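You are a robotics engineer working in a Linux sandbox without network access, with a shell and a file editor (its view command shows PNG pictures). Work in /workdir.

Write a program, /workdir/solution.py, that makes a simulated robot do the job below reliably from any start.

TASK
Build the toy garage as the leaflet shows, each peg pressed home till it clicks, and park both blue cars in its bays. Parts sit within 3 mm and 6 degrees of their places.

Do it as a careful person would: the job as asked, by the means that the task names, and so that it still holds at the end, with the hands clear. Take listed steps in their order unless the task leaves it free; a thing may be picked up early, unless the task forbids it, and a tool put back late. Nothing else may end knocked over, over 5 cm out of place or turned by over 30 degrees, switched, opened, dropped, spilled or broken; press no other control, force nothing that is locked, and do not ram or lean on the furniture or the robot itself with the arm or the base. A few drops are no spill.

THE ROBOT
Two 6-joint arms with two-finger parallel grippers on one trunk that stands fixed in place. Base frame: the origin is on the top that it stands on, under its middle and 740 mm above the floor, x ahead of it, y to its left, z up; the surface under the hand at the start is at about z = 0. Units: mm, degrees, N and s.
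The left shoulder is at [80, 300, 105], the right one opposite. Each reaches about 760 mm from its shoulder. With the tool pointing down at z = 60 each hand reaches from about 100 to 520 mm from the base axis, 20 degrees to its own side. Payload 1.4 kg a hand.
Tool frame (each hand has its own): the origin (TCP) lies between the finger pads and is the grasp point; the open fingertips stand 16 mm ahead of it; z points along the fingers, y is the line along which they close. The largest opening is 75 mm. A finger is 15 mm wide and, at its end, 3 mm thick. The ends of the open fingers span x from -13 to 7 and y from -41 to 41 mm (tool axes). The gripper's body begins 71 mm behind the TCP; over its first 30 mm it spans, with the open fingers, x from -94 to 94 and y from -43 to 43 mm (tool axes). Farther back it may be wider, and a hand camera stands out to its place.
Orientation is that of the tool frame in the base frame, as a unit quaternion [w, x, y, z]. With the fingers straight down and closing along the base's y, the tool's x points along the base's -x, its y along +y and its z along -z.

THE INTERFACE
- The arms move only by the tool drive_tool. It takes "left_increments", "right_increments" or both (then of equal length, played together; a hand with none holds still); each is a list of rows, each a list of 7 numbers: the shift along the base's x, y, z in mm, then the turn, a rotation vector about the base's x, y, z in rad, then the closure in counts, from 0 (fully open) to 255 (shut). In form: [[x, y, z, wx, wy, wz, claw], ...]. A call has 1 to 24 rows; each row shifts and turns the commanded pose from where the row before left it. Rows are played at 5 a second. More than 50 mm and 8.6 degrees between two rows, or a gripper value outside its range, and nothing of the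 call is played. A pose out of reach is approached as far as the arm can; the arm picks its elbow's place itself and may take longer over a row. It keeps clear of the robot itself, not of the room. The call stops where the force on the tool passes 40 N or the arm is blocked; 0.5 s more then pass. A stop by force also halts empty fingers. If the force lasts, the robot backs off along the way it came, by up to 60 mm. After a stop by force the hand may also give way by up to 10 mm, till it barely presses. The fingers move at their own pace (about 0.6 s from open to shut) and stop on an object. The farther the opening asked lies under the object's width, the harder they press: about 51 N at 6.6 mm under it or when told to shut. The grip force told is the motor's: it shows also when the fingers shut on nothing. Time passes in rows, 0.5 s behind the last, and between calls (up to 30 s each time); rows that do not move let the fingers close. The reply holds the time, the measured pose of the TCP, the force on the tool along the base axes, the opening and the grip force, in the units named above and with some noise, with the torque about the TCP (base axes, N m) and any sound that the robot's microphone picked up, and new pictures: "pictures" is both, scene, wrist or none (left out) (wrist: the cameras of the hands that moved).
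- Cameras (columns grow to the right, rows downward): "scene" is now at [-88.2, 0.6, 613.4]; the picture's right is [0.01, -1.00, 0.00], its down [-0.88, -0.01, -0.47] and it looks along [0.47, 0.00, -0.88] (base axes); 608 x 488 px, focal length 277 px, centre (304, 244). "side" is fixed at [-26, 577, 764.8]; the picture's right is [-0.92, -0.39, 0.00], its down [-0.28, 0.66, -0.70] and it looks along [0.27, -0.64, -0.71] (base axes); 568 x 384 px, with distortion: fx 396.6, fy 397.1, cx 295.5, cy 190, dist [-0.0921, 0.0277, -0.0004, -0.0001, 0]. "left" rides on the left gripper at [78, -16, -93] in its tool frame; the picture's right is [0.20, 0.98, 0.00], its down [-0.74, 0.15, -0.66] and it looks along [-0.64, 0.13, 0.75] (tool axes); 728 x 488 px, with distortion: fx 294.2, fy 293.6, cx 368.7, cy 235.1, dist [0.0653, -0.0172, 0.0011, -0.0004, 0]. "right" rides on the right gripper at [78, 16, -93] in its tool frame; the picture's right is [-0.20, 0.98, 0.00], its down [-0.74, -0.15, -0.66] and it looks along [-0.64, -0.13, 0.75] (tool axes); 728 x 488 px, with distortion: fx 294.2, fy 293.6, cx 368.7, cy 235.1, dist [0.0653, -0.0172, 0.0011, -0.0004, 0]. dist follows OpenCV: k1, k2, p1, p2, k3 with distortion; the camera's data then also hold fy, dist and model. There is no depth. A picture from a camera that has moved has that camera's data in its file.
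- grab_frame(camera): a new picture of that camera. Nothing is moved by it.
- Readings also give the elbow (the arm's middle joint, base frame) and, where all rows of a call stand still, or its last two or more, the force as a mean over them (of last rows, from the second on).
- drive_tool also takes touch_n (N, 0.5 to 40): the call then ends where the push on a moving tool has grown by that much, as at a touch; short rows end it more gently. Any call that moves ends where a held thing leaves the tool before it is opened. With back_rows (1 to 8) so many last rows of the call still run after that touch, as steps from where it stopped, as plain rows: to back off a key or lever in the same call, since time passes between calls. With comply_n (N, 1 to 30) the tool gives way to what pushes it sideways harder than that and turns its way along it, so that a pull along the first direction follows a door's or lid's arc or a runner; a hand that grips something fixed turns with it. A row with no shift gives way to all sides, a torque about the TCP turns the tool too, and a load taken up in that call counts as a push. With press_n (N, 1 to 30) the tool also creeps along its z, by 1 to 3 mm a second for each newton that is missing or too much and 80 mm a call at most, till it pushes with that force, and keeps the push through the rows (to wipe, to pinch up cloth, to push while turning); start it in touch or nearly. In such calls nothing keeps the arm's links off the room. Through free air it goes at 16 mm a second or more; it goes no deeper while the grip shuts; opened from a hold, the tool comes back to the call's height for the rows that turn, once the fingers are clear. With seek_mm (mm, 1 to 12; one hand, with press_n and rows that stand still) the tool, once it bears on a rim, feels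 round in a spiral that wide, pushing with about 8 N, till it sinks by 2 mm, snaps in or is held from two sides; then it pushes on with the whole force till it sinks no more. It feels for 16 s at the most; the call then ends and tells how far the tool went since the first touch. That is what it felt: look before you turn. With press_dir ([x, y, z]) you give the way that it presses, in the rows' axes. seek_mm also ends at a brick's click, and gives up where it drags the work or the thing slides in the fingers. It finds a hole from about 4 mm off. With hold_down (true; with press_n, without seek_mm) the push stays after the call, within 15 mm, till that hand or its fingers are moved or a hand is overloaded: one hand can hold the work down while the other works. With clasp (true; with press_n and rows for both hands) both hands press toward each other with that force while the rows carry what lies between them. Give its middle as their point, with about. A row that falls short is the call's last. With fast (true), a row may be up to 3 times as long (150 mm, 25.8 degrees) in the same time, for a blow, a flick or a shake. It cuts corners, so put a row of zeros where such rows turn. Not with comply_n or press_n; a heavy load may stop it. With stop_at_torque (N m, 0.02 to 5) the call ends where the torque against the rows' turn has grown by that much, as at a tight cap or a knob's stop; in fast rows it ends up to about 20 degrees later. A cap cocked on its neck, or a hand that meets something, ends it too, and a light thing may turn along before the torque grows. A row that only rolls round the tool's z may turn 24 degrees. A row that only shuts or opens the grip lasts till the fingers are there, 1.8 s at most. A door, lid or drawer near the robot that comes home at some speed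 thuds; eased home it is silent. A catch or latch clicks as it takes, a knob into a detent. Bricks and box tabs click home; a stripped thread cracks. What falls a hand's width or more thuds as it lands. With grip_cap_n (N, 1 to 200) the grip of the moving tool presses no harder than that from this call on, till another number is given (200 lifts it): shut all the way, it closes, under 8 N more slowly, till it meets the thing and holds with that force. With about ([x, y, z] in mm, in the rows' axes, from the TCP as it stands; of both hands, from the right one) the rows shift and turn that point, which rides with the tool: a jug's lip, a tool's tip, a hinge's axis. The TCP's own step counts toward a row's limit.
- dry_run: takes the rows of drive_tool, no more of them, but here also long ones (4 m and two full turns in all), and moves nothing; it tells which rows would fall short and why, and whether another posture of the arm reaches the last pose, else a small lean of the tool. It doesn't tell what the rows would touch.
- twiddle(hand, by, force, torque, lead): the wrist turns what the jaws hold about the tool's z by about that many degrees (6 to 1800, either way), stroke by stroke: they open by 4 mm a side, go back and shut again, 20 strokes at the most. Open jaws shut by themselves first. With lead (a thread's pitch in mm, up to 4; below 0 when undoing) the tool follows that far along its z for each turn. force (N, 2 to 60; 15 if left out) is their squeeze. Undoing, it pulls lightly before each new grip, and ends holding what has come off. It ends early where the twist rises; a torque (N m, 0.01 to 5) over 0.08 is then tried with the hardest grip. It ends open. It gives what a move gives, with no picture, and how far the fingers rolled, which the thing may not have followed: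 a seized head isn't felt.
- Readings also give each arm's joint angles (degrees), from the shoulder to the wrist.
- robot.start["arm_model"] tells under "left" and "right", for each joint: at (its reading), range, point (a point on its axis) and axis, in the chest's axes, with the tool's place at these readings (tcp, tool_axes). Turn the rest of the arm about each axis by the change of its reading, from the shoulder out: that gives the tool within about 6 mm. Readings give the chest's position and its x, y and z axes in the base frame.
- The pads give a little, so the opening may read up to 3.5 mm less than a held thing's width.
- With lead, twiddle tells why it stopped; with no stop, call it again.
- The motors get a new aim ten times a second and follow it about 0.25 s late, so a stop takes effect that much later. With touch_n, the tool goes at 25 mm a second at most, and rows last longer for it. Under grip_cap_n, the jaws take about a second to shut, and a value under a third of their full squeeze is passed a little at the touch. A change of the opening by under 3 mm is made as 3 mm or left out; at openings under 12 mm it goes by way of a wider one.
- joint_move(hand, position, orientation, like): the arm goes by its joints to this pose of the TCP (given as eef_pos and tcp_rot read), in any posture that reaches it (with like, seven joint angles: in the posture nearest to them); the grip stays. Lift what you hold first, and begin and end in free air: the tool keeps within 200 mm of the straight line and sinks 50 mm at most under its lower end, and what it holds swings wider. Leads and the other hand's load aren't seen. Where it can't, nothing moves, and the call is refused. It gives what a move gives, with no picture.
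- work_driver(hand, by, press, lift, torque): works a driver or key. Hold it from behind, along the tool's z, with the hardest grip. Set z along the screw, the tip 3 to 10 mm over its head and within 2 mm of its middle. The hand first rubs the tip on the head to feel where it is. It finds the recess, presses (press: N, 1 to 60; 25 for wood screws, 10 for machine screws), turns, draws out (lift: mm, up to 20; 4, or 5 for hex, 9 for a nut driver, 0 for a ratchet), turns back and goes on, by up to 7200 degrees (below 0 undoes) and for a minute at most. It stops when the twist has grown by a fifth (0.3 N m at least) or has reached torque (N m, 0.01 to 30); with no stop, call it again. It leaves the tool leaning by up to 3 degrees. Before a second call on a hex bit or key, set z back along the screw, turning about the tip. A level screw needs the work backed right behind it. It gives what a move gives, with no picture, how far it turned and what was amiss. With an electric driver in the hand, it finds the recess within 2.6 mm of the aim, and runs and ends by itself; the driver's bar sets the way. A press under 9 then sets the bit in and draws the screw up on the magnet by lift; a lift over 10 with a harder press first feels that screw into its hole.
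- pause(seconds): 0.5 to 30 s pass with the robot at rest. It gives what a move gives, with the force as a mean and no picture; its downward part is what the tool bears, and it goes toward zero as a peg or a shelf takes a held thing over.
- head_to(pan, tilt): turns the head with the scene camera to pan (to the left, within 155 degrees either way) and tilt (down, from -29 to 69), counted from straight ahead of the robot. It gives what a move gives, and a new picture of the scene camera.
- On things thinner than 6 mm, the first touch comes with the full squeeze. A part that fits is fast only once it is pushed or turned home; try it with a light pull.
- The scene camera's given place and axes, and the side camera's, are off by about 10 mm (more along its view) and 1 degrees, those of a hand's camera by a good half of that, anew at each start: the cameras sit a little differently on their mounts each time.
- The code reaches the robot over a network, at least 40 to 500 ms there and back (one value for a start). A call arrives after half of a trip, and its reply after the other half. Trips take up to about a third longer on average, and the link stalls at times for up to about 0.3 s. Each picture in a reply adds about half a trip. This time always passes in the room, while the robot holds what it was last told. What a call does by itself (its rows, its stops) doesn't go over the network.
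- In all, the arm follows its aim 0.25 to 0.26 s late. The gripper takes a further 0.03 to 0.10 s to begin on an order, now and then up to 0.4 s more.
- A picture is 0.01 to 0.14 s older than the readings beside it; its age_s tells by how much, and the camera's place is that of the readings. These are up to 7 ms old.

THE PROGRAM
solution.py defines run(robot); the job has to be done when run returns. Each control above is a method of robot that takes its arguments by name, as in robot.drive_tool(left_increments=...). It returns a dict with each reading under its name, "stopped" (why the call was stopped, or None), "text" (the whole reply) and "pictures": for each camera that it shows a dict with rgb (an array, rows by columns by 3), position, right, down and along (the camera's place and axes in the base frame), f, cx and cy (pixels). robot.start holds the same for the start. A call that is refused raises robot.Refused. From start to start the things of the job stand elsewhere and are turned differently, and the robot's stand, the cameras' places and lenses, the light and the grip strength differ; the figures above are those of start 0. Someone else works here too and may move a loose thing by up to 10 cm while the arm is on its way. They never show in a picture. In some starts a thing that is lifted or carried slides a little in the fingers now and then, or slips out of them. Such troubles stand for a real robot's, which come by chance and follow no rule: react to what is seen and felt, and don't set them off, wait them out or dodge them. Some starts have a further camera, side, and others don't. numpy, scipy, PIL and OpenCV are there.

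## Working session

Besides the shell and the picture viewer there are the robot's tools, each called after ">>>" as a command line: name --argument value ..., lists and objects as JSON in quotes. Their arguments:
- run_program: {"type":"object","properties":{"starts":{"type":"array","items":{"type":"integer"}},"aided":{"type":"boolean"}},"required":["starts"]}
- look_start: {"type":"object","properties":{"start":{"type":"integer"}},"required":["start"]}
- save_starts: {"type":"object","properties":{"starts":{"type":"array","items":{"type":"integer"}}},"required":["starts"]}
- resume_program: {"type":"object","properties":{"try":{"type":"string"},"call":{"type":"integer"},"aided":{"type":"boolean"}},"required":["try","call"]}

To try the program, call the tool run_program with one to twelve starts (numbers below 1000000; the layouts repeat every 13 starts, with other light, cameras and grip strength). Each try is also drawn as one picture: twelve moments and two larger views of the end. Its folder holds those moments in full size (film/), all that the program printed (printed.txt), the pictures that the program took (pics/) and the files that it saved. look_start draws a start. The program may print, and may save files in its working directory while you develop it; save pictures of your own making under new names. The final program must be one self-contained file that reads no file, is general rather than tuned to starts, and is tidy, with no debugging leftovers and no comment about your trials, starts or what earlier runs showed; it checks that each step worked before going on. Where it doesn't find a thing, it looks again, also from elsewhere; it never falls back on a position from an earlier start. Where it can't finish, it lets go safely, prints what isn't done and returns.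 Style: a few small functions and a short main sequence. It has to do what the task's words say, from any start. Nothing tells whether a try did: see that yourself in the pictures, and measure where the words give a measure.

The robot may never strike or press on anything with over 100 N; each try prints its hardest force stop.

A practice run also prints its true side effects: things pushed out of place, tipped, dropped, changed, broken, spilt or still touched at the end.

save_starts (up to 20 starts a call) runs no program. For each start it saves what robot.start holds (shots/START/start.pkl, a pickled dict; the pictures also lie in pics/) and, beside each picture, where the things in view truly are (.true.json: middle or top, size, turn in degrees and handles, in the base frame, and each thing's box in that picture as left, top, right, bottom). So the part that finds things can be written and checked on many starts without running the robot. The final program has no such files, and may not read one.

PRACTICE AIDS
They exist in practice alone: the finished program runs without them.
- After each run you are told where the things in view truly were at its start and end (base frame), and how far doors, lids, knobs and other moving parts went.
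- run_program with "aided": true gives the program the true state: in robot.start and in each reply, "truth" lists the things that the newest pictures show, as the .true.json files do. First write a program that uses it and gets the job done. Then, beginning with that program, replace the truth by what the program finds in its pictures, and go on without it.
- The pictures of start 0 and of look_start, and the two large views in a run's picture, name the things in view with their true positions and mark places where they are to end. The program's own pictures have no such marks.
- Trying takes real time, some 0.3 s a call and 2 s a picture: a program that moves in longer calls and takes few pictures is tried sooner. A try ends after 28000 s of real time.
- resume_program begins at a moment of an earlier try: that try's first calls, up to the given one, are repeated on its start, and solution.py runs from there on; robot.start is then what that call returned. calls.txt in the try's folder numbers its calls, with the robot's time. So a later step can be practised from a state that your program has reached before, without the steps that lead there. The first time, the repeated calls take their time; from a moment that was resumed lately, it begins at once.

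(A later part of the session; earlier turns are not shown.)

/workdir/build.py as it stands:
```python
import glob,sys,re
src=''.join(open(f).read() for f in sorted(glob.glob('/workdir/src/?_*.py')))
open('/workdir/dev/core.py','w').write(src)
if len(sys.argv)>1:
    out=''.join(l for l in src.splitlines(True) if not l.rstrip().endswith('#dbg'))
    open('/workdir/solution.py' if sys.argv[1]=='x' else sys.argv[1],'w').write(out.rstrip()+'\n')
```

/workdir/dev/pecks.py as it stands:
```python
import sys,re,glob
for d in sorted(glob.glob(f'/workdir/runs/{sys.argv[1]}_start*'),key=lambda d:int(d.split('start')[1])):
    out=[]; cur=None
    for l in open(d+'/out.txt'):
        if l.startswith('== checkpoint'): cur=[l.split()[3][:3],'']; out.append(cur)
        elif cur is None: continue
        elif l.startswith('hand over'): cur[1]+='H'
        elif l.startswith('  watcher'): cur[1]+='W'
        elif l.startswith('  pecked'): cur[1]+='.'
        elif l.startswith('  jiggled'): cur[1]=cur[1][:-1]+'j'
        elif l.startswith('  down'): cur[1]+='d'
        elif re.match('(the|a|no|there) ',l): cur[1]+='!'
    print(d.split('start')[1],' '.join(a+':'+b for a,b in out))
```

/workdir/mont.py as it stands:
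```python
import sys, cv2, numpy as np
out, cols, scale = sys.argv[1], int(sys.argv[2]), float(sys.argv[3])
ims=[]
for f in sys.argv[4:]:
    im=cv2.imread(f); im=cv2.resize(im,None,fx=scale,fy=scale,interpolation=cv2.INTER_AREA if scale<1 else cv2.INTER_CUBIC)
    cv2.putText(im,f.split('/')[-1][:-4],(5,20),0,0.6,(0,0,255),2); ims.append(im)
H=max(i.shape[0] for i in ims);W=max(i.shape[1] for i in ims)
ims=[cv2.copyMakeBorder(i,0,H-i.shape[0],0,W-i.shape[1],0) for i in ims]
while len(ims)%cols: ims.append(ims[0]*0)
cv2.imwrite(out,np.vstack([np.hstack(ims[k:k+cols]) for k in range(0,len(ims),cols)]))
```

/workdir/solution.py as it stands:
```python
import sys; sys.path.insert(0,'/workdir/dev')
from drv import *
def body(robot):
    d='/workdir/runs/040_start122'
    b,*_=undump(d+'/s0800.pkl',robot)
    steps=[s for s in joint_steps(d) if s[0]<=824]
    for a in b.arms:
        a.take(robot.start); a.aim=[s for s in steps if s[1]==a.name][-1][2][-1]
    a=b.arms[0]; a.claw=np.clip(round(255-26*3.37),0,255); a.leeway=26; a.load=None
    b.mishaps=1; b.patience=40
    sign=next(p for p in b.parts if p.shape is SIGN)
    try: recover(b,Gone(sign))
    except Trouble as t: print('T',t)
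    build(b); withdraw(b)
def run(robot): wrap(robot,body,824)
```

```bash
cd /workdir; cat dev/mis.sh; bash dev/mis.sh 041; head -30 runs/041_start122/out.txt | cut -c1-200; python build.py x; cp solution.py tmp/final_042.py; wc solution.py; grep -n "dbg" solution.py
```

```text
#!/bin/bash
for d in /workdir/runs/$1_start*; do echo "--- ${d##*start}"; grep -v "^ \|^==\|^pick\|^seat\|^hand over\|^The garage\|^cpu" $d/out.txt | uniq -c | cut -c1-170; done
python /workdir/dev/pecks.py $1
--- 122
      1 a car is not where it was
122 sig:HHWj.d lam:jjd lam:.d car:HH. car:! car:HHHW. rai:.d rai:jd
  search [ 300.   -178.33   15.  ] 1 {'sign': 1} 0
  search [ 317.47 -195.43   31.76] 1 {'sign': 1} 1
== checkpoint 840 sign cpu 6 clock 1116.8
pick sign [ 318.24 -193.95   36.26] left (np.int64(28), np.int64(41)) [-0.01 -0.7  -0.71]
  open 58.6 41
    [850] look left [ 3.17 -0.05 -2.44  0.03  0.58  0.59] car:0.67/156 tray:0.85/40 sign:0.99/121
      track sign [0.95 0.88 0.88 0.88 0.88] [ 0.85  1.96 -0.53 -0.25 -0.   -0.26]
  line [ 3.29  3.15  2.7   1.08 -1.18  1.  ] [-1.   3.1 -1. ]
    [854] look left [ 0.67  1.8  -1.12 -0.03 -0.06 -0.21] car:0.69/134 tray:0.87/38 sign:1.00/121
      track sign [0.97 0.9  0.9  0.9  0.9 ] [ 0.7   1.24 -0.29 -0.15  0.03 -0.22]
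  line [ 0.18  2.55  1.84  0.15 -0.36  0.44] [-0.8  1.7  0.4]
  at grasp [-1.17 -0.44  0.15  0.93 -0.36 -0.25] [-1.8  0.7  0.4]
    soft 27.8 [-0.5 -0.8  0.8]
    shut 26.9 [-0.1 -0.6  1.3]
    shut 26.9 [-0.5 -0.5  0.2]
  gap 26.9 28 [-0.5 -0.5  0.2]
      track sign [0.93 0.86 0.86 0.86 0.86] [ 0.12  0.18 -0.9  -0.29 -0.48  0.17]
    [876] load left 0.93 slid [ 1.09  0.18 -1.13 -0.29 -0.11  0.17] truth-mine [ 0.36  2.37 -3.6 ] tilt 0/1
  direct left [45.19   inf]
  via 13.939055768877848 15.93580850734694
hand over 13 [-56.97   6.67  94.63  43.61  25.34 -73.54]
      track sign [0.92 0.85 0.85 0.86 0.47] [ 0.18  0.08 -0.2  -0.38 -0.1   0.06]
    [880] load left 0.92 slid [ 1.27  0.07 -1.33 -0.38 -0.2   0.07] truth-mine [-0.51 -0.91 -1.82] tilt 26/27
  open 43.2 26
    [888] look right [ 0.98  0.54 -0.21 -1.23 -0.59 -0.69] sign:0.96/48
  line [-2.2  -0.77  0.22  0.03 -0.54  0.83] [-0.2  0.3 -0.1]
    [892] look right [ 0.61 -0.07 -0.49 -0.84  0.01  0.42] sign:0.95/43
  line [-0.6  -0.69  0.05 -0.03 -0.54  0.53] [ 1.  -0.5  0.7]
  at grasp [-0.6  -0.69  0.05 -0.03 -0.54  0.53] [ 1.  -0.5  0.7]
    soft 13.0 [-0.8  0.3 -0.2]
  2167  14516 113339 solution.py
```

>>> run_program --starts '[130,131,132,133,134,135,136,137,138,139]'

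```text
start 130: the program ran to its end; ended at 1512 s after 1183 calls; force stops 0; side effects: none; picture: runs/042_start130/film.png
truly, at the start (base frame, mm): garage base middle [253.0, -2.0, 12.0], turned 46.0 degrees; parking deck middle [399.0, 291.0, 25.0], turned -90.0 degrees; mini coupe middle [240.0, -250.0, 17.0], turned -90.0 degrees; mini coupe middle [242.0, -386.0, 17.0], turned -132.0 degrees; fuel pump middle [361.0, -336.0, 12.0], turned -78.0 degrees; fuel pump middle [400.0, -392.0, 27.0], turned -90.0 degrees; pillar middle [465.0, -218.0, 45.0], turned -90.0 degrees; pillar middle [465.0, -276.0, 45.0], turned -90.0 degrees; pillar middle [465.0, -334.0, 45.0], turned -90.0 degrees; pillar middle [465.0, -392.0, 45.0], turned -90.0 degrees; garage ramp middle [254.0, 289.0, 45.0], turned -90.0 degrees; lamp post middle [400.0, -218.0, 38.0], turned -90.0 degrees; lamp post middle [400.0, -276.0, 38.0], turned -90.0 degrees; parking sign middle [330.0, -392.0, 36.0], turned -90.0 degrees; railing middle [328.0, -234.0, 9.0], turned 103.0 degrees; railing middle [294.0, -270.0, 16.0], turned -90.0 degrees
truly, at the end (base frame, mm): garage base middle [244.0, 5.0, 12.0], turned 41.0 degrees; parking deck middle [199.0, -35.0, 95.0], turned 41.0 degrees; mini coupe middle [221.0, -61.0, 103.0], turned 43.0 degrees; mini coupe middle [177.0, -9.0, 103.0], turned 41.0 degrees; fuel pump middle [181.0, -51.0, 37.0], turned -139.0 degrees; fuel pump middle [217.0, -19.0, 37.0], turned -139.0 degrees; pillar middle [199.0, 56.0, 55.0], turned -49.0 degrees; pillar middle [198.0, -127.0, 55.0], turned 132.0 degrees; pillar middle [108.0, -25.0, 55.0], turned 131.0 degrees; pillar middle [289.0, -46.0, 55.0], turned -138.0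 degrees; garage ramp middle [302.0, 56.0, 55.0], turned 41.0 degrees; lamp post middle [179.0, -107.0, 124.0], turned -49.0 degrees; lamp post middle [125.0, -45.0, 124.0], turned 41.0 degrees; parking sign middle [152.0, -76.0, 122.0], turned 41.0 degrees; railing middle [151.0, 19.0, 102.0], turned -139.0 degrees; railing middle [246.0, -90.0, 102.0], turned -139.0 degrees
a base is not where it was
the base is not to be seen
a car stands askew
The garage is built and both cars are parked.

start 131: the program ran to its end; ended at 1690 s after 1380 calls; force stops 0; side effects: none; picture: runs/042_start131/film.png
truly, at the start (base frame, mm): garage base middle [321.0, 208.0, 12.0], turned -162.0 degrees; parking deck middle [386.0, 450.0, 25.0], turned -177.0 degrees; mini coupe middle [240.0, -50.0, 17.0], turned -90.0 degrees; mini coupe middle [142.0, -171.0, 13.0], turned 89.0 degrees; fuel pump middle [389.0, -128.0, 12.0], turned 115.0 degrees; fuel pump middle [380.0, 33.0, 11.0], turned -90.0 degrees; pillar middle [465.0, -18.0, 45.0], turned -90.0 degrees; pillar middle [465.0, -76.0, 45.0], turned -90.0 degrees; pillar middle [465.0, -134.0, 45.0], turned -90.0 degrees; pillar middle [465.0, -192.0, 45.0], turned -90.0 degrees; garage ramp middle [255.0, 489.0, 45.0], turned -90.0 degrees; lamp post middle [400.0, -18.0, 38.0], turned -90.0 degrees; lamp post middle [400.0, -76.0, 38.0], turned -90.0 degrees; parking sign middle [330.0, -192.0, 36.0], turned -90.0 degrees; railing middle [325.0, -41.0, 9.0], turned 12.0 degrees; railing middle [251.0, -164.0, 9.0], turned 155.0 degrees
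truly, at the end (base frame, mm): garage base middle [320.0, 208.0, 12.0], turned -162.0 degrees; parking deck middle [378.0, 228.0, 95.0], turned -161.0 degrees; mini coupe middle [368.0, 260.0, 103.0], turned -160.0 degrees; mini coupe middle [389.0, 195.0, 103.0], turned -162.0 degrees; fuel pump middle [401.0, 235.0, 37.0], turned 18.0 degrees; fuel pump middle [355.0, 220.0, 37.0], turned 21.0 degrees; pillar middle [457.0, 182.0, 55.0], turned -162.0 degrees; pillar middle [414.0, 311.0, 55.0], turned -161.0 degrees; pillar middle [342.0, 144.0, 55.0], turned -71.0 degrees; pillar middle [299.0, 273.0, 55.0], turned 108.0 degrees; garage ramp middle [247.0, 184.0, 55.0], turned -162.0 degrees; lamp post middle [450.0, 209.0, 124.0], turned -71.0 degrees; lamp post middle [423.0, 287.0, 124.0], turned -161.0 degrees; parking sign middle [437.0, 248.0, 122.0], turned -161.0 degrees; railing middle [401.0, 160.0, 102.0], turned -160.0 degrees; railing middle [355.0, 296.0, 102.0], turned -161.0 degrees
a pump is not where it was
the left arm cannot reach so far
The garage is built and both cars are parked.

start 132: the program ran to its end; ended at 1454 s after 1230 calls; force stops 0; side effects: none; picture: runs/042_start132/film.png
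truly, at the start (base frame, mm): garage base middle [393.0, 190.0, 12.0], turned -98.0 degrees; parking deck middle [400.0, 490.0, 25.0], turned -90.0 degrees; mini coupe middle [240.0, -50.0, 17.0], turned -90.0 degrees; mini coupe middle [263.0, -195.0, 17.0], turned -32.0 degrees; fuel pump middle [385.0, -121.0, 12.0], turned -178.0 degrees; fuel pump middle [412.0, -214.0, 13.0], turned 94.0 degrees; pillar middle [465.0, -18.0, 45.0], turned -90.0 degrees; pillar middle [465.0, -76.0, 45.0], turned -90.0 degrees; pillar middle [465.0, -134.0, 45.0], turned -90.0 degrees; pillar middle [465.0, -192.0, 45.0], turned -90.0 degrees; garage ramp middle [252.0, 516.0, 28.0], turned -77.0 degrees; lamp post middle [400.0, -18.0, 38.0], turned -90.0 degrees; lamp post middle [400.0, -76.0, 38.0], turned -90.0 degrees; parking sign middle [330.0, -192.0, 36.0], turned -90.0 degrees; railing middle [202.0, 40.0, 5.0], turned -1.0 degrees; railing middle [220.0, -126.0, 9.0], turned 100.0 degrees
truly, at the end (base frame, mm): garage base middle [392.0, 190.0, 12.0], turned -98.0 degrees; parking deck middle [400.0, 252.0, 95.0], turned -98.0 degrees; mini coupe middle [434.0, 247.0, 103.0], turned -99.0 degrees; mini coupe middle [367.0, 257.0, 103.0], turned -99.0 degrees; fuel pump middle [404.0, 275.0, 37.0], turned -98.0 degrees; fuel pump middle [397.0, 227.0, 37.0], turned 82.0 degrees; pillar middle [476.0, 302.0, 55.0], turned -8.0 degrees; pillar middle [459.0, 181.0, 55.0], turned -8.0 degrees; pillar middle [342.0, 321.0, 55.0], turned 81.0 degrees; pillar middle [325.0, 200.0, 55.0], turned -98.0 degrees; garage ramp middle [381.0, 115.0, 55.0], turned -98.0 degrees; lamp post middle [449.0, 307.0, 124.0], turned -8.0 degrees; lamp post middle [368.0, 319.0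, 124.0], turned -8.0 degrees; parking sign middle [409.0, 313.0, 122.0], turned 82.0 degrees; railing middle [471.0, 242.0, 102.0], turned 82.0 degrees; railing middle [329.0, 262.0, 102.0], turned -98.0 degrees
The garage is built and both cars are parked.

start 133: the program ran to its end; ended at 1839 s after 1531 calls; force stops 0; side effects: none; picture: runs/042_start133/film.png
truly, at the start (base frame, mm): garage base middle [322.0, 212.0, 12.0], turned -16.0 degrees; parking deck middle [378.0, 489.0, 25.0], turned -90.0 degrees; mini coupe middle [221.0, -19.0, 17.0], turned -102.0 degrees; mini coupe middle [240.0, -155.0, 17.0], turned -90.0 degrees; fuel pump middle [391.0, -142.0, 12.0], turned -166.0 degrees; fuel pump middle [400.0, -192.0, 27.0], turned -90.0 degrees; pillar middle [465.0, -18.0, 45.0], turned -90.0 degrees; pillar middle [465.0, -76.0, 45.0], turned -90.0 degrees; pillar middle [465.0, -134.0, 45.0], turned -90.0 degrees; pillar middle [465.0, -192.0, 45.0], turned -90.0 degrees; garage ramp middle [233.0, 489.0, 45.0], turned -90.0 degrees; lamp post middle [400.0, -18.0, 38.0], turned -90.0 degrees; lamp post middle [400.0, -76.0, 38.0], turned -90.0 degrees; parking sign middle [330.0, -192.0, 36.0], turned -90.0 degrees; railing middle [330.0, -12.0, 9.0], turned 162.0 degrees; railing middle [295.0, -129.0, 9.0], turned 93.0 degrees
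truly, at the end (base frame, mm): garage base middle [323.0, 215.0, 12.0], turned -17.0 degrees; parking deck middle [263.0, 232.0, 95.0], turned -17.0 degrees; mini coupe middle [253.0, 199.0, 103.0], turned -16.0 degrees; mini coupe middle [274.0, 264.0, 103.0], turned -16.0 degrees; fuel pump middle [287.0, 225.0, 37.0], turned 163.0 degrees; fuel pump middle [241.0, 239.0, 37.0], turned 163.0 degrees; pillar middle [342.0, 280.0, 55.0], turned -16.0 degrees; pillar middle [303.0, 150.0, 55.0], turned -17.0 degrees; pillar middle [225.0, 315.0, 55.0], turned -17.0 degrees; pillar middle [186.0, 184.0, 55.0], turned -106.0 degrees; garage ramp middle [396.0, 193.0, 55.0], turned -17.0 degrees; lamp post middle [216.0, 289.0, 124.0], turned -17.0 degrees; lamp post middle [192.0, 210.0, 124.0], turned -106.0 degrees; parking sign middle [204.0, 250.0, 122.0], turned -16.0 degrees; railing middle [284.0, 301.0, 102.0], turned -17.0 degrees; railing middle [243.0, 163.0, 102.0], turned -16.0 degrees
The garage is built and both cars are parked.

start 134: the program ran to its end; ended at 1792 s after 1376 calls; force stops 0; side effects: none; picture: runs/042_start134/film.png
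truly, at the start (base frame, mm): garage base middle [302.0, 201.0, 12.0], turned -90.0 degrees; parking deck middle [379.0, 479.0, 25.0], turned -90.0 degrees; mini coupe middle [240.0, -50.0, 17.0], turned -90.0 degrees; mini coupe middle [287.0, -126.0, 17.0], turned -93.0 degrees; fuel pump middle [363.0, -5.0, 12.0], turned 68.0 degrees; fuel pump middle [369.0, -116.0, 12.0], turned 88.0 degrees; pillar middle [465.0, -18.0, 45.0], turned -90.0 degrees; pillar middle [465.0, -76.0, 45.0], turned -90.0 degrees; pillar middle [465.0, -134.0, 45.0], turned -90.0 degrees; pillar middle [465.0, -192.0, 45.0], turned -90.0 degrees; garage ramp middle [234.0, 479.0, 45.0], turned -90.0 degrees; lamp post middle [400.0, -18.0, 38.0], turned -90.0 degrees; lamp post middle [400.0, -76.0, 38.0], turned -90.0 degrees; parking sign middle [330.0, -192.0, 36.0], turned -90.0 degrees; railing middle [335.0, -96.0, 9.0], turned 85.0 degrees; railing middle [66.0, -144.0, 5.0], turned 70.0 degrees
truly, at the end (base frame, mm): garage base middle [301.0, 201.0, 12.0], turned -89.0 degrees; parking deck middle [301.0, 262.0, 95.0], turned -89.0 degrees; mini coupe middle [335.0, 262.0, 103.0], turned -91.0 degrees; mini coupe middle [267.0, 262.0, 103.0], turned -89.0 degrees; fuel pump middle [300.0, 286.0, 37.0], turned 91.0 degrees; fuel pump middle [300.0, 238.0, 37.0], turned -89.0 degrees; pillar middle [369.0, 202.0, 55.0], turned -179.0 degrees; pillar middle [367.0, 324.0, 55.0], turned -179.0 degrees; pillar middle [233.0, 200.0, 55.0], turned -89.0 degrees; pillar middle [231.0, 322.0, 55.0], turned 91.0 degrees; garage ramp middle [302.0, 124.0, 55.0], turned -89.0 degrees; lamp post middle [341.0, 324.0, 124.0], turned 0.0 degrees; lamp post middle [259.0, 323.0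, 124.0], turned 1.0 degrees; parking sign middle [300.0, 324.0, 122.0], turned -90.0 degrees; railing middle [373.0, 262.0, 102.0], turned 91.0 degrees; railing middle [229.0, 261.0, 102.0], turned 91.0 degrees
The garage is built and both cars are parked.

start 135: the program ran to its end; ended at 2062 s after 1480 calls; force stops 0; side effects: none; picture: runs/042_start135/film.png
truly, at the start (base frame, mm): garage base middle [311.0, 198.0, 12.0], turned -176.0 degrees; parking deck middle [384.0, 490.0, 25.0], turned 83.0 degrees; mini coupe middle [240.0, -50.0, 17.0], turned -90.0 degrees; mini coupe middle [246.0, -187.0, 17.0], turned 11.0 degrees; fuel pump middle [277.0, 41.0, 8.0], turned -106.0 degrees; fuel pump middle [315.0, -155.0, 12.0], turned -86.0 degrees; pillar middle [465.0, -18.0, 45.0], turned -90.0 degrees; pillar middle [465.0, -76.0, 45.0], turned -90.0 degrees; pillar middle [465.0, -134.0, 45.0], turned -90.0 degrees; pillar middle [465.0, -192.0, 45.0], turned -90.0 degrees; garage ramp middle [228.0, 510.0, 45.0], turned -85.0 degrees; lamp post middle [400.0, -18.0, 38.0], turned -90.0 degrees; lamp post middle [400.0, -76.0, 38.0], turned -90.0 degrees; parking sign middle [330.0, -192.0, 36.0], turned -90.0 degrees; railing middle [342.0, -70.0, 16.0], turned -90.0 degrees; railing middle [294.0, -70.0, 16.0], turned -90.0 degrees
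truly, at the end (base frame, mm): garage base middle [311.0, 199.0, 12.0], turned -176.0 degrees; parking deck middle [371.0, 203.0, 95.0], turned -176.0 degrees; mini coupe middle [373.0, 170.0, 103.0], turned -176.0 degrees; mini coupe middle [368.0, 236.0, 103.0], turned -177.0 degrees; fuel pump middle [347.0, 201.0, 37.0], turned 5.0 degrees; fuel pump middle [395.0, 205.0, 37.0], turned 4.0 degrees; pillar middle [427.0, 275.0, 55.0], turned -176.0 degrees; pillar middle [437.0, 140.0, 55.0], turned -176.0 degrees; pillar middle [306.0, 267.0, 55.0], turned -85.0 degrees; pillar middle [315.0, 131.0, 55.0], turned 94.0 degrees; garage ramp middle [234.0, 193.0, 55.0], turned -176.0 degrees; lamp post middle [436.0, 167.0, 124.0], turned -176.0 degrees; lamp post middle [430.0, 249.0, 124.0], turned -86.0 degrees; parking sign middle [433.0, 208.0, 122.0], turned -176.0 degrees; railing middle [365.0, 275.0, 102.0], turned 4.0 degrees; railing middle [376.0, 132.0, 102.0], turned 4.0 degrees
the left hand has met something
no free way for the left arm
the right arm cannot reach so far
a pillar cannot be seated as it is held
the left hand has missed
The garage is built and both cars are parked.

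start 136: the program ran to its end; ended at 1508 s after 1031 calls; force stops 0; side effects: none; picture: runs/042_start136/film.png
truly, at the start (base frame, mm): garage base middle [297.0, 262.0, 12.0], turned -95.0 degrees; parking deck middle [354.0, 547.0, 25.0], turned -7.0 degrees; mini coupe middle [190.0, 0.0, 17.0], turned -90.0 degrees; mini coupe middle [0.0, -114.0, 13.0], turned 8.0 degrees; fuel pump middle [266.0, 52.0, 12.0], turned -81.0 degrees; fuel pump middle [350.0, -142.0, 27.0], turned -90.0 degrees; pillar middle [415.0, 32.0, 45.0], turned -90.0 degrees; pillar middle [415.0, -26.0, 45.0], turned -90.0 degrees; pillar middle [415.0, -84.0, 45.0], turned -90.0 degrees; pillar middle [415.0, -142.0, 45.0], turned -90.0 degrees; garage ramp middle [198.0, 586.0, 28.0], turned -87.0 degrees; lamp post middle [350.0, 32.0, 38.0], turned -90.0 degrees; lamp post middle [350.0, -26.0, 38.0], turned -90.0 degrees; parking sign middle [280.0, -142.0, 36.0], turned -90.0 degrees; railing middle [367.0, 101.0, 5.0], turned 14.0 degrees; railing middle [202.0, -107.0, 9.0], turned 114.0 degrees
truly, at the end (base frame, mm): garage base middle [296.0, 262.0, 12.0], turned -95.0 degrees; parking deck middle [300.0, 324.0, 95.0], turned -95.0 degrees; mini coupe middle [190.0, 0.0, 17.0], turned -90.0 degrees; mini coupe middle [0.0, -114.0, 13.0], turned 8.0 degrees; fuel pump middle [299.0, 299.0, 37.0], turned 86.0 degrees; fuel pump middle [303.0, 347.0, 37.0], turned 86.0 degrees; pillar middle [374.0, 379.0, 55.0], turned -4.0 degrees; pillar middle [364.0, 257.0, 55.0], turned -5.0 degrees; pillar middle [238.0, 390.0, 55.0], turned 85.0 degrees; pillar middle [228.0, 268.0, 55.0], turned 86.0 degrees; garage ramp middle [290.0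, 186.0, 55.0], turned -95.0 degrees; lamp post middle [351.0, 69.0, 16.0], turned -91.0 degrees; lamp post middle [351.0, 11.0, 19.0], turned -92.0 degrees; parking sign middle [280.0, -142.0, 36.0], turned -90.0 degrees; railing middle [367.0, 101.0, 5.0], turned 14.0 degrees; railing middle [202.0, -107.0, 9.0], turned 114.0 degrees
the left hand has met something
a sign is not where it was
the left hand has met something
the left hand has met something
the left hand has met something
the left hand has met something
the left hand has met something
the left hand has met something
a sign is not where it was
Giving up: a sign is not where it was. Not in place: sign, lamp, lamp, car, car, railing, railing

start 137: the program ran to its end; ended at 1851 s after 1535 calls; force stops 0; side effects: none; picture: runs/042_start137/film.png
truly, at the start (base frame, mm): garage base middle [241.0, 129.0, 12.0], turned -177.0 degrees; parking deck middle [383.0, 416.0, 25.0], turned -83.0 degrees; mini coupe middle [240.0, -100.0, 17.0], turned -90.0 degrees; mini coupe middle [174.0, -176.0, 13.0], turned -86.0 degrees; fuel pump middle [380.0, -167.0, 12.0], turned 173.0 degrees; fuel pump middle [372.0, -245.0, 12.0], turned 180.0 degrees; pillar middle [465.0, -68.0, 45.0], turned -90.0 degrees; pillar middle [465.0, -126.0, 45.0], turned -90.0 degrees; pillar middle [465.0, -184.0, 45.0], turned -90.0 degrees; pillar middle [465.0, -242.0, 45.0], turned -90.0 degrees; garage ramp middle [239.0, 396.0, 45.0], turned -83.0 degrees; lamp post middle [400.0, -68.0, 38.0], turned -90.0 degrees; lamp post middle [400.0, -126.0, 38.0], turned -90.0 degrees; parking sign middle [330.0, -242.0, 36.0], turned -90.0 degrees; railing middle [348.0, -209.0, 9.0], turned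 -2.0 degrees; railing middle [294.0, -120.0, 16.0], turned -90.0 degrees
truly, at the end (base frame, mm): garage base middle [241.0, 130.0, 12.0], turned -177.0 degrees; parking deck middle [302.0, 133.0, 95.0], turned -177.0 degrees; mini coupe middle [304.0, 99.0, 103.0], turned -176.0 degrees; mini coupe middle [301.0, 167.0, 103.0], turned -177.0 degrees; fuel pump middle [278.0, 131.0, 37.0], turned -177.0 degrees; fuel pump middle [326.0, 134.0, 37.0], turned -177.0 degrees; pillar middle [367.0, 68.0, 55.0], turned -87.0 degrees; pillar middle [360.0, 203.0, 55.0], turned -87.0 degrees; pillar middle [238.0, 197.0, 55.0], turned 92.0 degrees; pillar middle [245.0, 62.0, 55.0], turned 2.0 degrees; garage ramp middle [165.0, 126.0, 55.0], turned -177.0 degrees; lamp post middle [366.0, 95.0, 124.0], turned -177.0 degrees; lamp post middle [362.0, 177.0, 124.0], turned -177.0 degrees; parking sign middle [364.0, 136.0, 122.0], turned -178.0 degrees; railing middle [299.0, 205.0, 102.0], turned -177.0 degrees; railing middle [306.0, 61.0, 102.0], turned 3.0 degrees
a pillar cannot be seated as it is held
a car is not where it was
a car stands askew
The garage is built and both cars are parked.

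start 138: the program ran to its end; ended at 2036 s after 1593 calls; force stops 0; side effects: none; picture: runs/042_start138/film.png
truly, at the start (base frame, mm): garage base middle [297.0, 231.0, 12.0], turned 161.0 degrees; parking deck middle [400.0, 490.0, 25.0], turned -90.0 degrees; mini coupe middle [240.0, -50.0, 17.0], turned -90.0 degrees; mini coupe middle [240.0, -155.0, 17.0], turned -90.0 degrees; fuel pump middle [334.0, -131.0, 12.0], turned 97.0 degrees; fuel pump middle [424.0, 52.0, 8.0], turned -132.0 degrees; pillar middle [465.0, -18.0, 45.0], turned -90.0 degrees; pillar middle [465.0, -76.0, 45.0], turned -90.0 degrees; pillar middle [465.0, -134.0, 45.0], turned -90.0 degrees; pillar middle [465.0, -192.0, 45.0], turned -90.0 degrees; garage ramp middle [260.0, 473.0, 28.0], turned 74.0 degrees; lamp post middle [400.0, -18.0, 38.0], turned -90.0 degrees; lamp post middle [400.0, -76.0, 38.0], turned -90.0 degrees; parking sign middle [330.0, -192.0, 36.0], turned -90.0 degrees; railing middle [199.0, 54.0, 5.0], turned -1.0 degrees; railing middle [142.0, -156.0, 5.0], turned 138.0 degrees
truly, at the end (base frame, mm): garage base middle [296.0, 232.0, 12.0], turned 161.0 degrees; parking deck middle [354.0, 212.0, 95.0], turned 161.0 degrees; mini coupe middle [365.0, 243.0, 103.0], turned 161.0 degrees; mini coupe middle [343.0, 180.0, 103.0], turned 161.0 degrees; fuel pump middle [376.0, 204.0, 37.0], turned 161.0 degrees; fuel pump middle [331.0, 219.0, 37.0], turned 161.0 degrees; pillar middle [433.0, 256.0, 55.0], turned -19.0 degrees; pillar middle [389.0, 127.0, 55.0], turned 161.0 degrees; pillar middle [318.0, 296.0, 55.0], turned 70.0 degrees; pillar middle [274.0, 167.0, 55.0], turned -109.0 degrees; garage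 ramp middle [223.0, 256.0, 55.0], turned 161.0 degrees; lamp post middle [426.0, 231.0, 124.0], turned -19.0 degrees; lamp post middle [399.0, 153.0, 124.0], turned -109.0 degrees; parking sign middle [412.0, 192.0, 122.0], turned -19.0 degrees; railing middle [330.0, 144.0, 102.0], turned 161.0 degrees; railing middle [377.0, 280.0, 102.0], turned 161.0 degrees
a pump is not where it was
a ramp cannot be seated as it is held
The garage is built and both cars are parked.

start 139: the program ran to its end; ended at 1359 s after 1144 calls; force stops 0; side effects: none; picture: runs/042_start139/film.png
truly, at the start (base frame, mm): garage base middle [220.0, -85.0, 12.0], turned -166.0 degrees; parking deck middle [372.0, 169.0, 25.0], turned -93.0 degrees; mini coupe middle [234.0, -312.0, 17.0], turned -151.0 degrees; mini coupe middle [240.0, -455.0, 17.0], turned -90.0 degrees; fuel pump middle [400.0, -434.0, 27.0], turned -90.0 degrees; fuel pump middle [383.0, -481.0, 12.0], turned 35.0 degrees; pillar middle [465.0, -318.0, 45.0], turned -90.0 degrees; pillar middle [465.0, -376.0, 45.0], turned -90.0 degrees; pillar middle [465.0, -434.0, 45.0], turned -90.0 degrees; pillar middle [465.0, -492.0, 45.0], turned -90.0 degrees; garage ramp middle [227.0, 176.0, 45.0], turned -93.0 degrees; lamp post middle [400.0, -318.0, 38.0], turned -90.0 degrees; lamp post middle [400.0, -376.0, 38.0], turned -90.0 degrees; parking sign middle [330.0, -492.0, 36.0], turned -90.0 degrees; railing middle [320.0, -429.0, 9.0], turned -123.0 degrees; railing middle [126.0, -441.0, 5.0], turned 49.0 degrees
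truly, at the end (base frame, mm): garage base middle [220.0, -85.0, 12.0], turned -166.0 degrees; parking deck middle [278.0, -70.0, 95.0], turned -166.0 degrees; mini coupe middle [285.0, -102.0, 103.0], turned -167.0 degrees; mini coupe middle [268.0, -36.0, 103.0], turned -166.0 degrees; fuel pump middle [302.0, -65.0, 37.0], turned 14.0 degrees; fuel pump middle [256.0, -76.0, 37.0], turned -166.0 degrees; pillar middle [236.0, -151.0, 55.0], turned -76.0 degrees; pillar middle [204.0, -19.0, 55.0], turned -167.0 degrees; pillar middle [355.0, -122.0, 55.0], turned -166.0 degrees; pillar middle [322.0, 10.0, 55.0], turned 104.0 degrees; garage ramp middle [146.0, -103.0, 55.0], turned -166.0 degrees; lamp post middle [348.0, -95.0, 124.0], turned -76.0 degrees; lamp post middle [329.0, -15.0, 124.0], turned 104.0 degrees; parking sign middle [338.0, -55.0, 122.0], turned 14.0 degrees; railing middle [295.0, -140.0, 102.0], turned 14.0 degrees; railing middle [261.0, 0.0, 102.0], turned -166.0 degrees
The garage is built and both cars are parked.
```

```bash
cd /workdir; ls runs/042_start136 runs/042_start136/film; ls runs/042_start136/pics | wc -l; ls runs/042_start136/pics | grep png | sort -n | tail -40 | tr '\n' ' '; cat runs/042_start136/printed.txt; tail -5 runs/042_start136/calls.txt
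```

```text
runs/042_start136:
calls.txt
film
film.png
pics
printed.txt
solution.py

runs/042_start136/film:
00_0s.png
01_25s.png
02_74s.png
03_122s.png
04_238s.png
05_343s.png
06_543s.png
07_749s.png
08_920s.png
09_1075s.png
10_1327s.png
11_1508s.png
254
692_left.png 696_left.png 717_left.png 722_left.png 746_left.png 752_right.png 756_right.png 760_right.png 774_right.png 788_left.png 792_left.png 808_left.png 815_left.png 821_right.png 825_right.png 851_right.png 855_right.png 863_left.png 868_left.png 886_left.png 892_left.png 896_left.png 921_left.png 933_left.png 937_left.png 967_left.png 973_left.png 978_left.png 982_left.png 988_left.png 994_left.png 1002_left.png 1015_left.png 1027_left.png 1031_left.png 1045_left.png 1055_left.png 1068_left.png 1072_left.png 1086_left.png the left hand has met something
a sign is not where it was
the left hand has met something
the left hand has met something
the left hand has met something
the left hand has met something
the left hand has met something
the left hand has met something
a sign is not where it was
Giving up: a sign is not where it was. Not in place: sign, lamp, lamp, car, car, railing, railing
1027 1502.1 s drive_tool
1028 1502.3 s dry_run
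1029 1503.1 s drive_tool
1030 1503.8 s dry_run
1031 1508.2 s drive_tool
```

View /workdir/runs/042_start136/film.png

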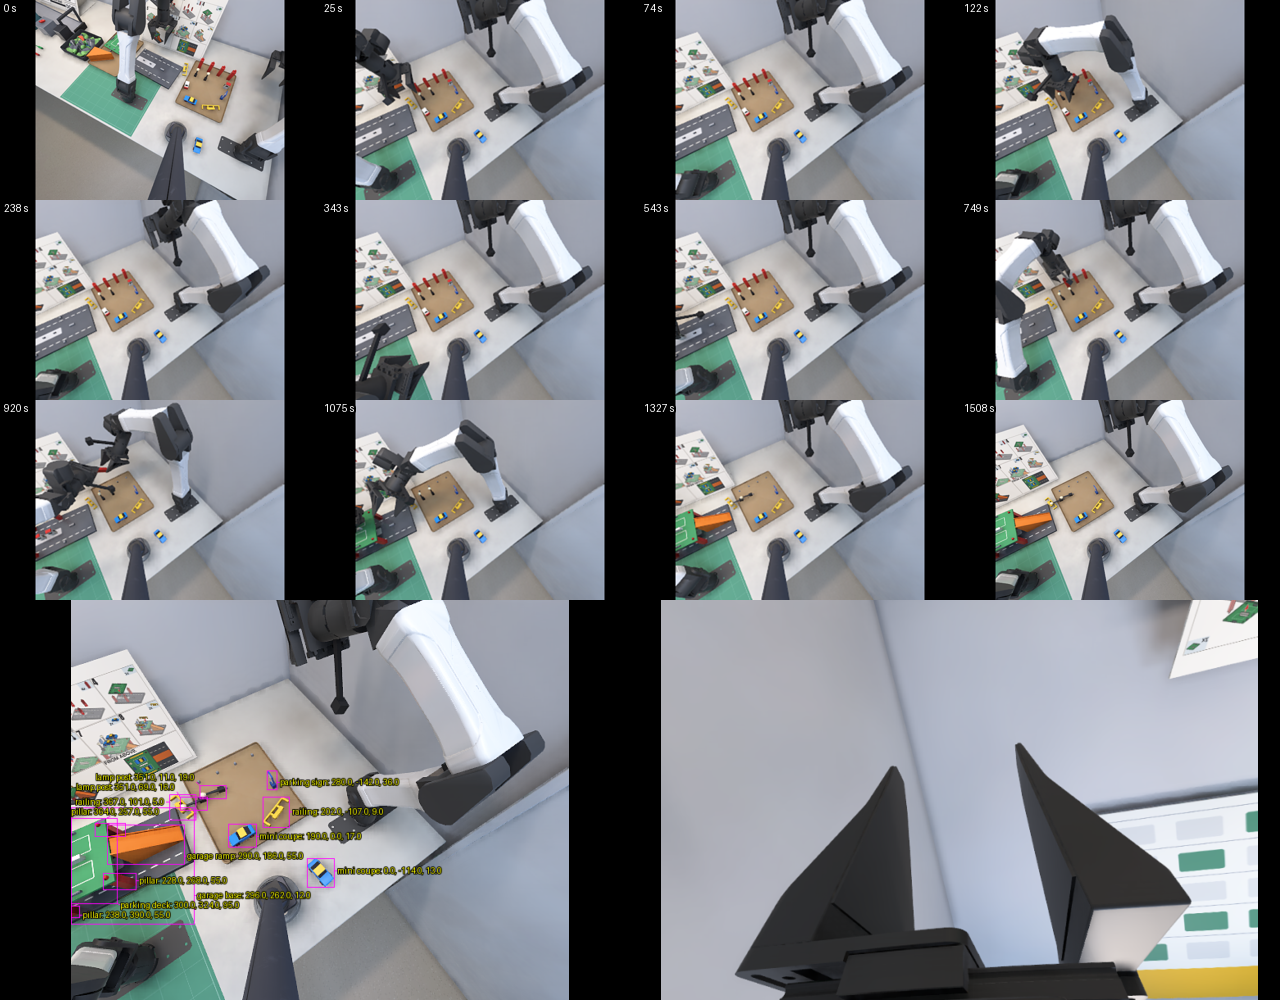

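```bash
cd /workdir; P=runs/042_start136/pics; python mont.py tmp/m.png 4 0.6 $P/886_left.png $P/892_left.png $P/896_left.png $P/921_left.png $P/933_left.png $P/937_left.png $P/967_left.png $P/973_left.png $P/978_left.png $P/982_left.png $P/988_left.png $P/994_left.png $P/1002_left.png $P/1015_left.png $P/1027_left.png $P/1031_left.png $P/1045_left.png $P/1055_left.png $P/1068_left.png $P/1086_left.png
```

```text
(no output)
```

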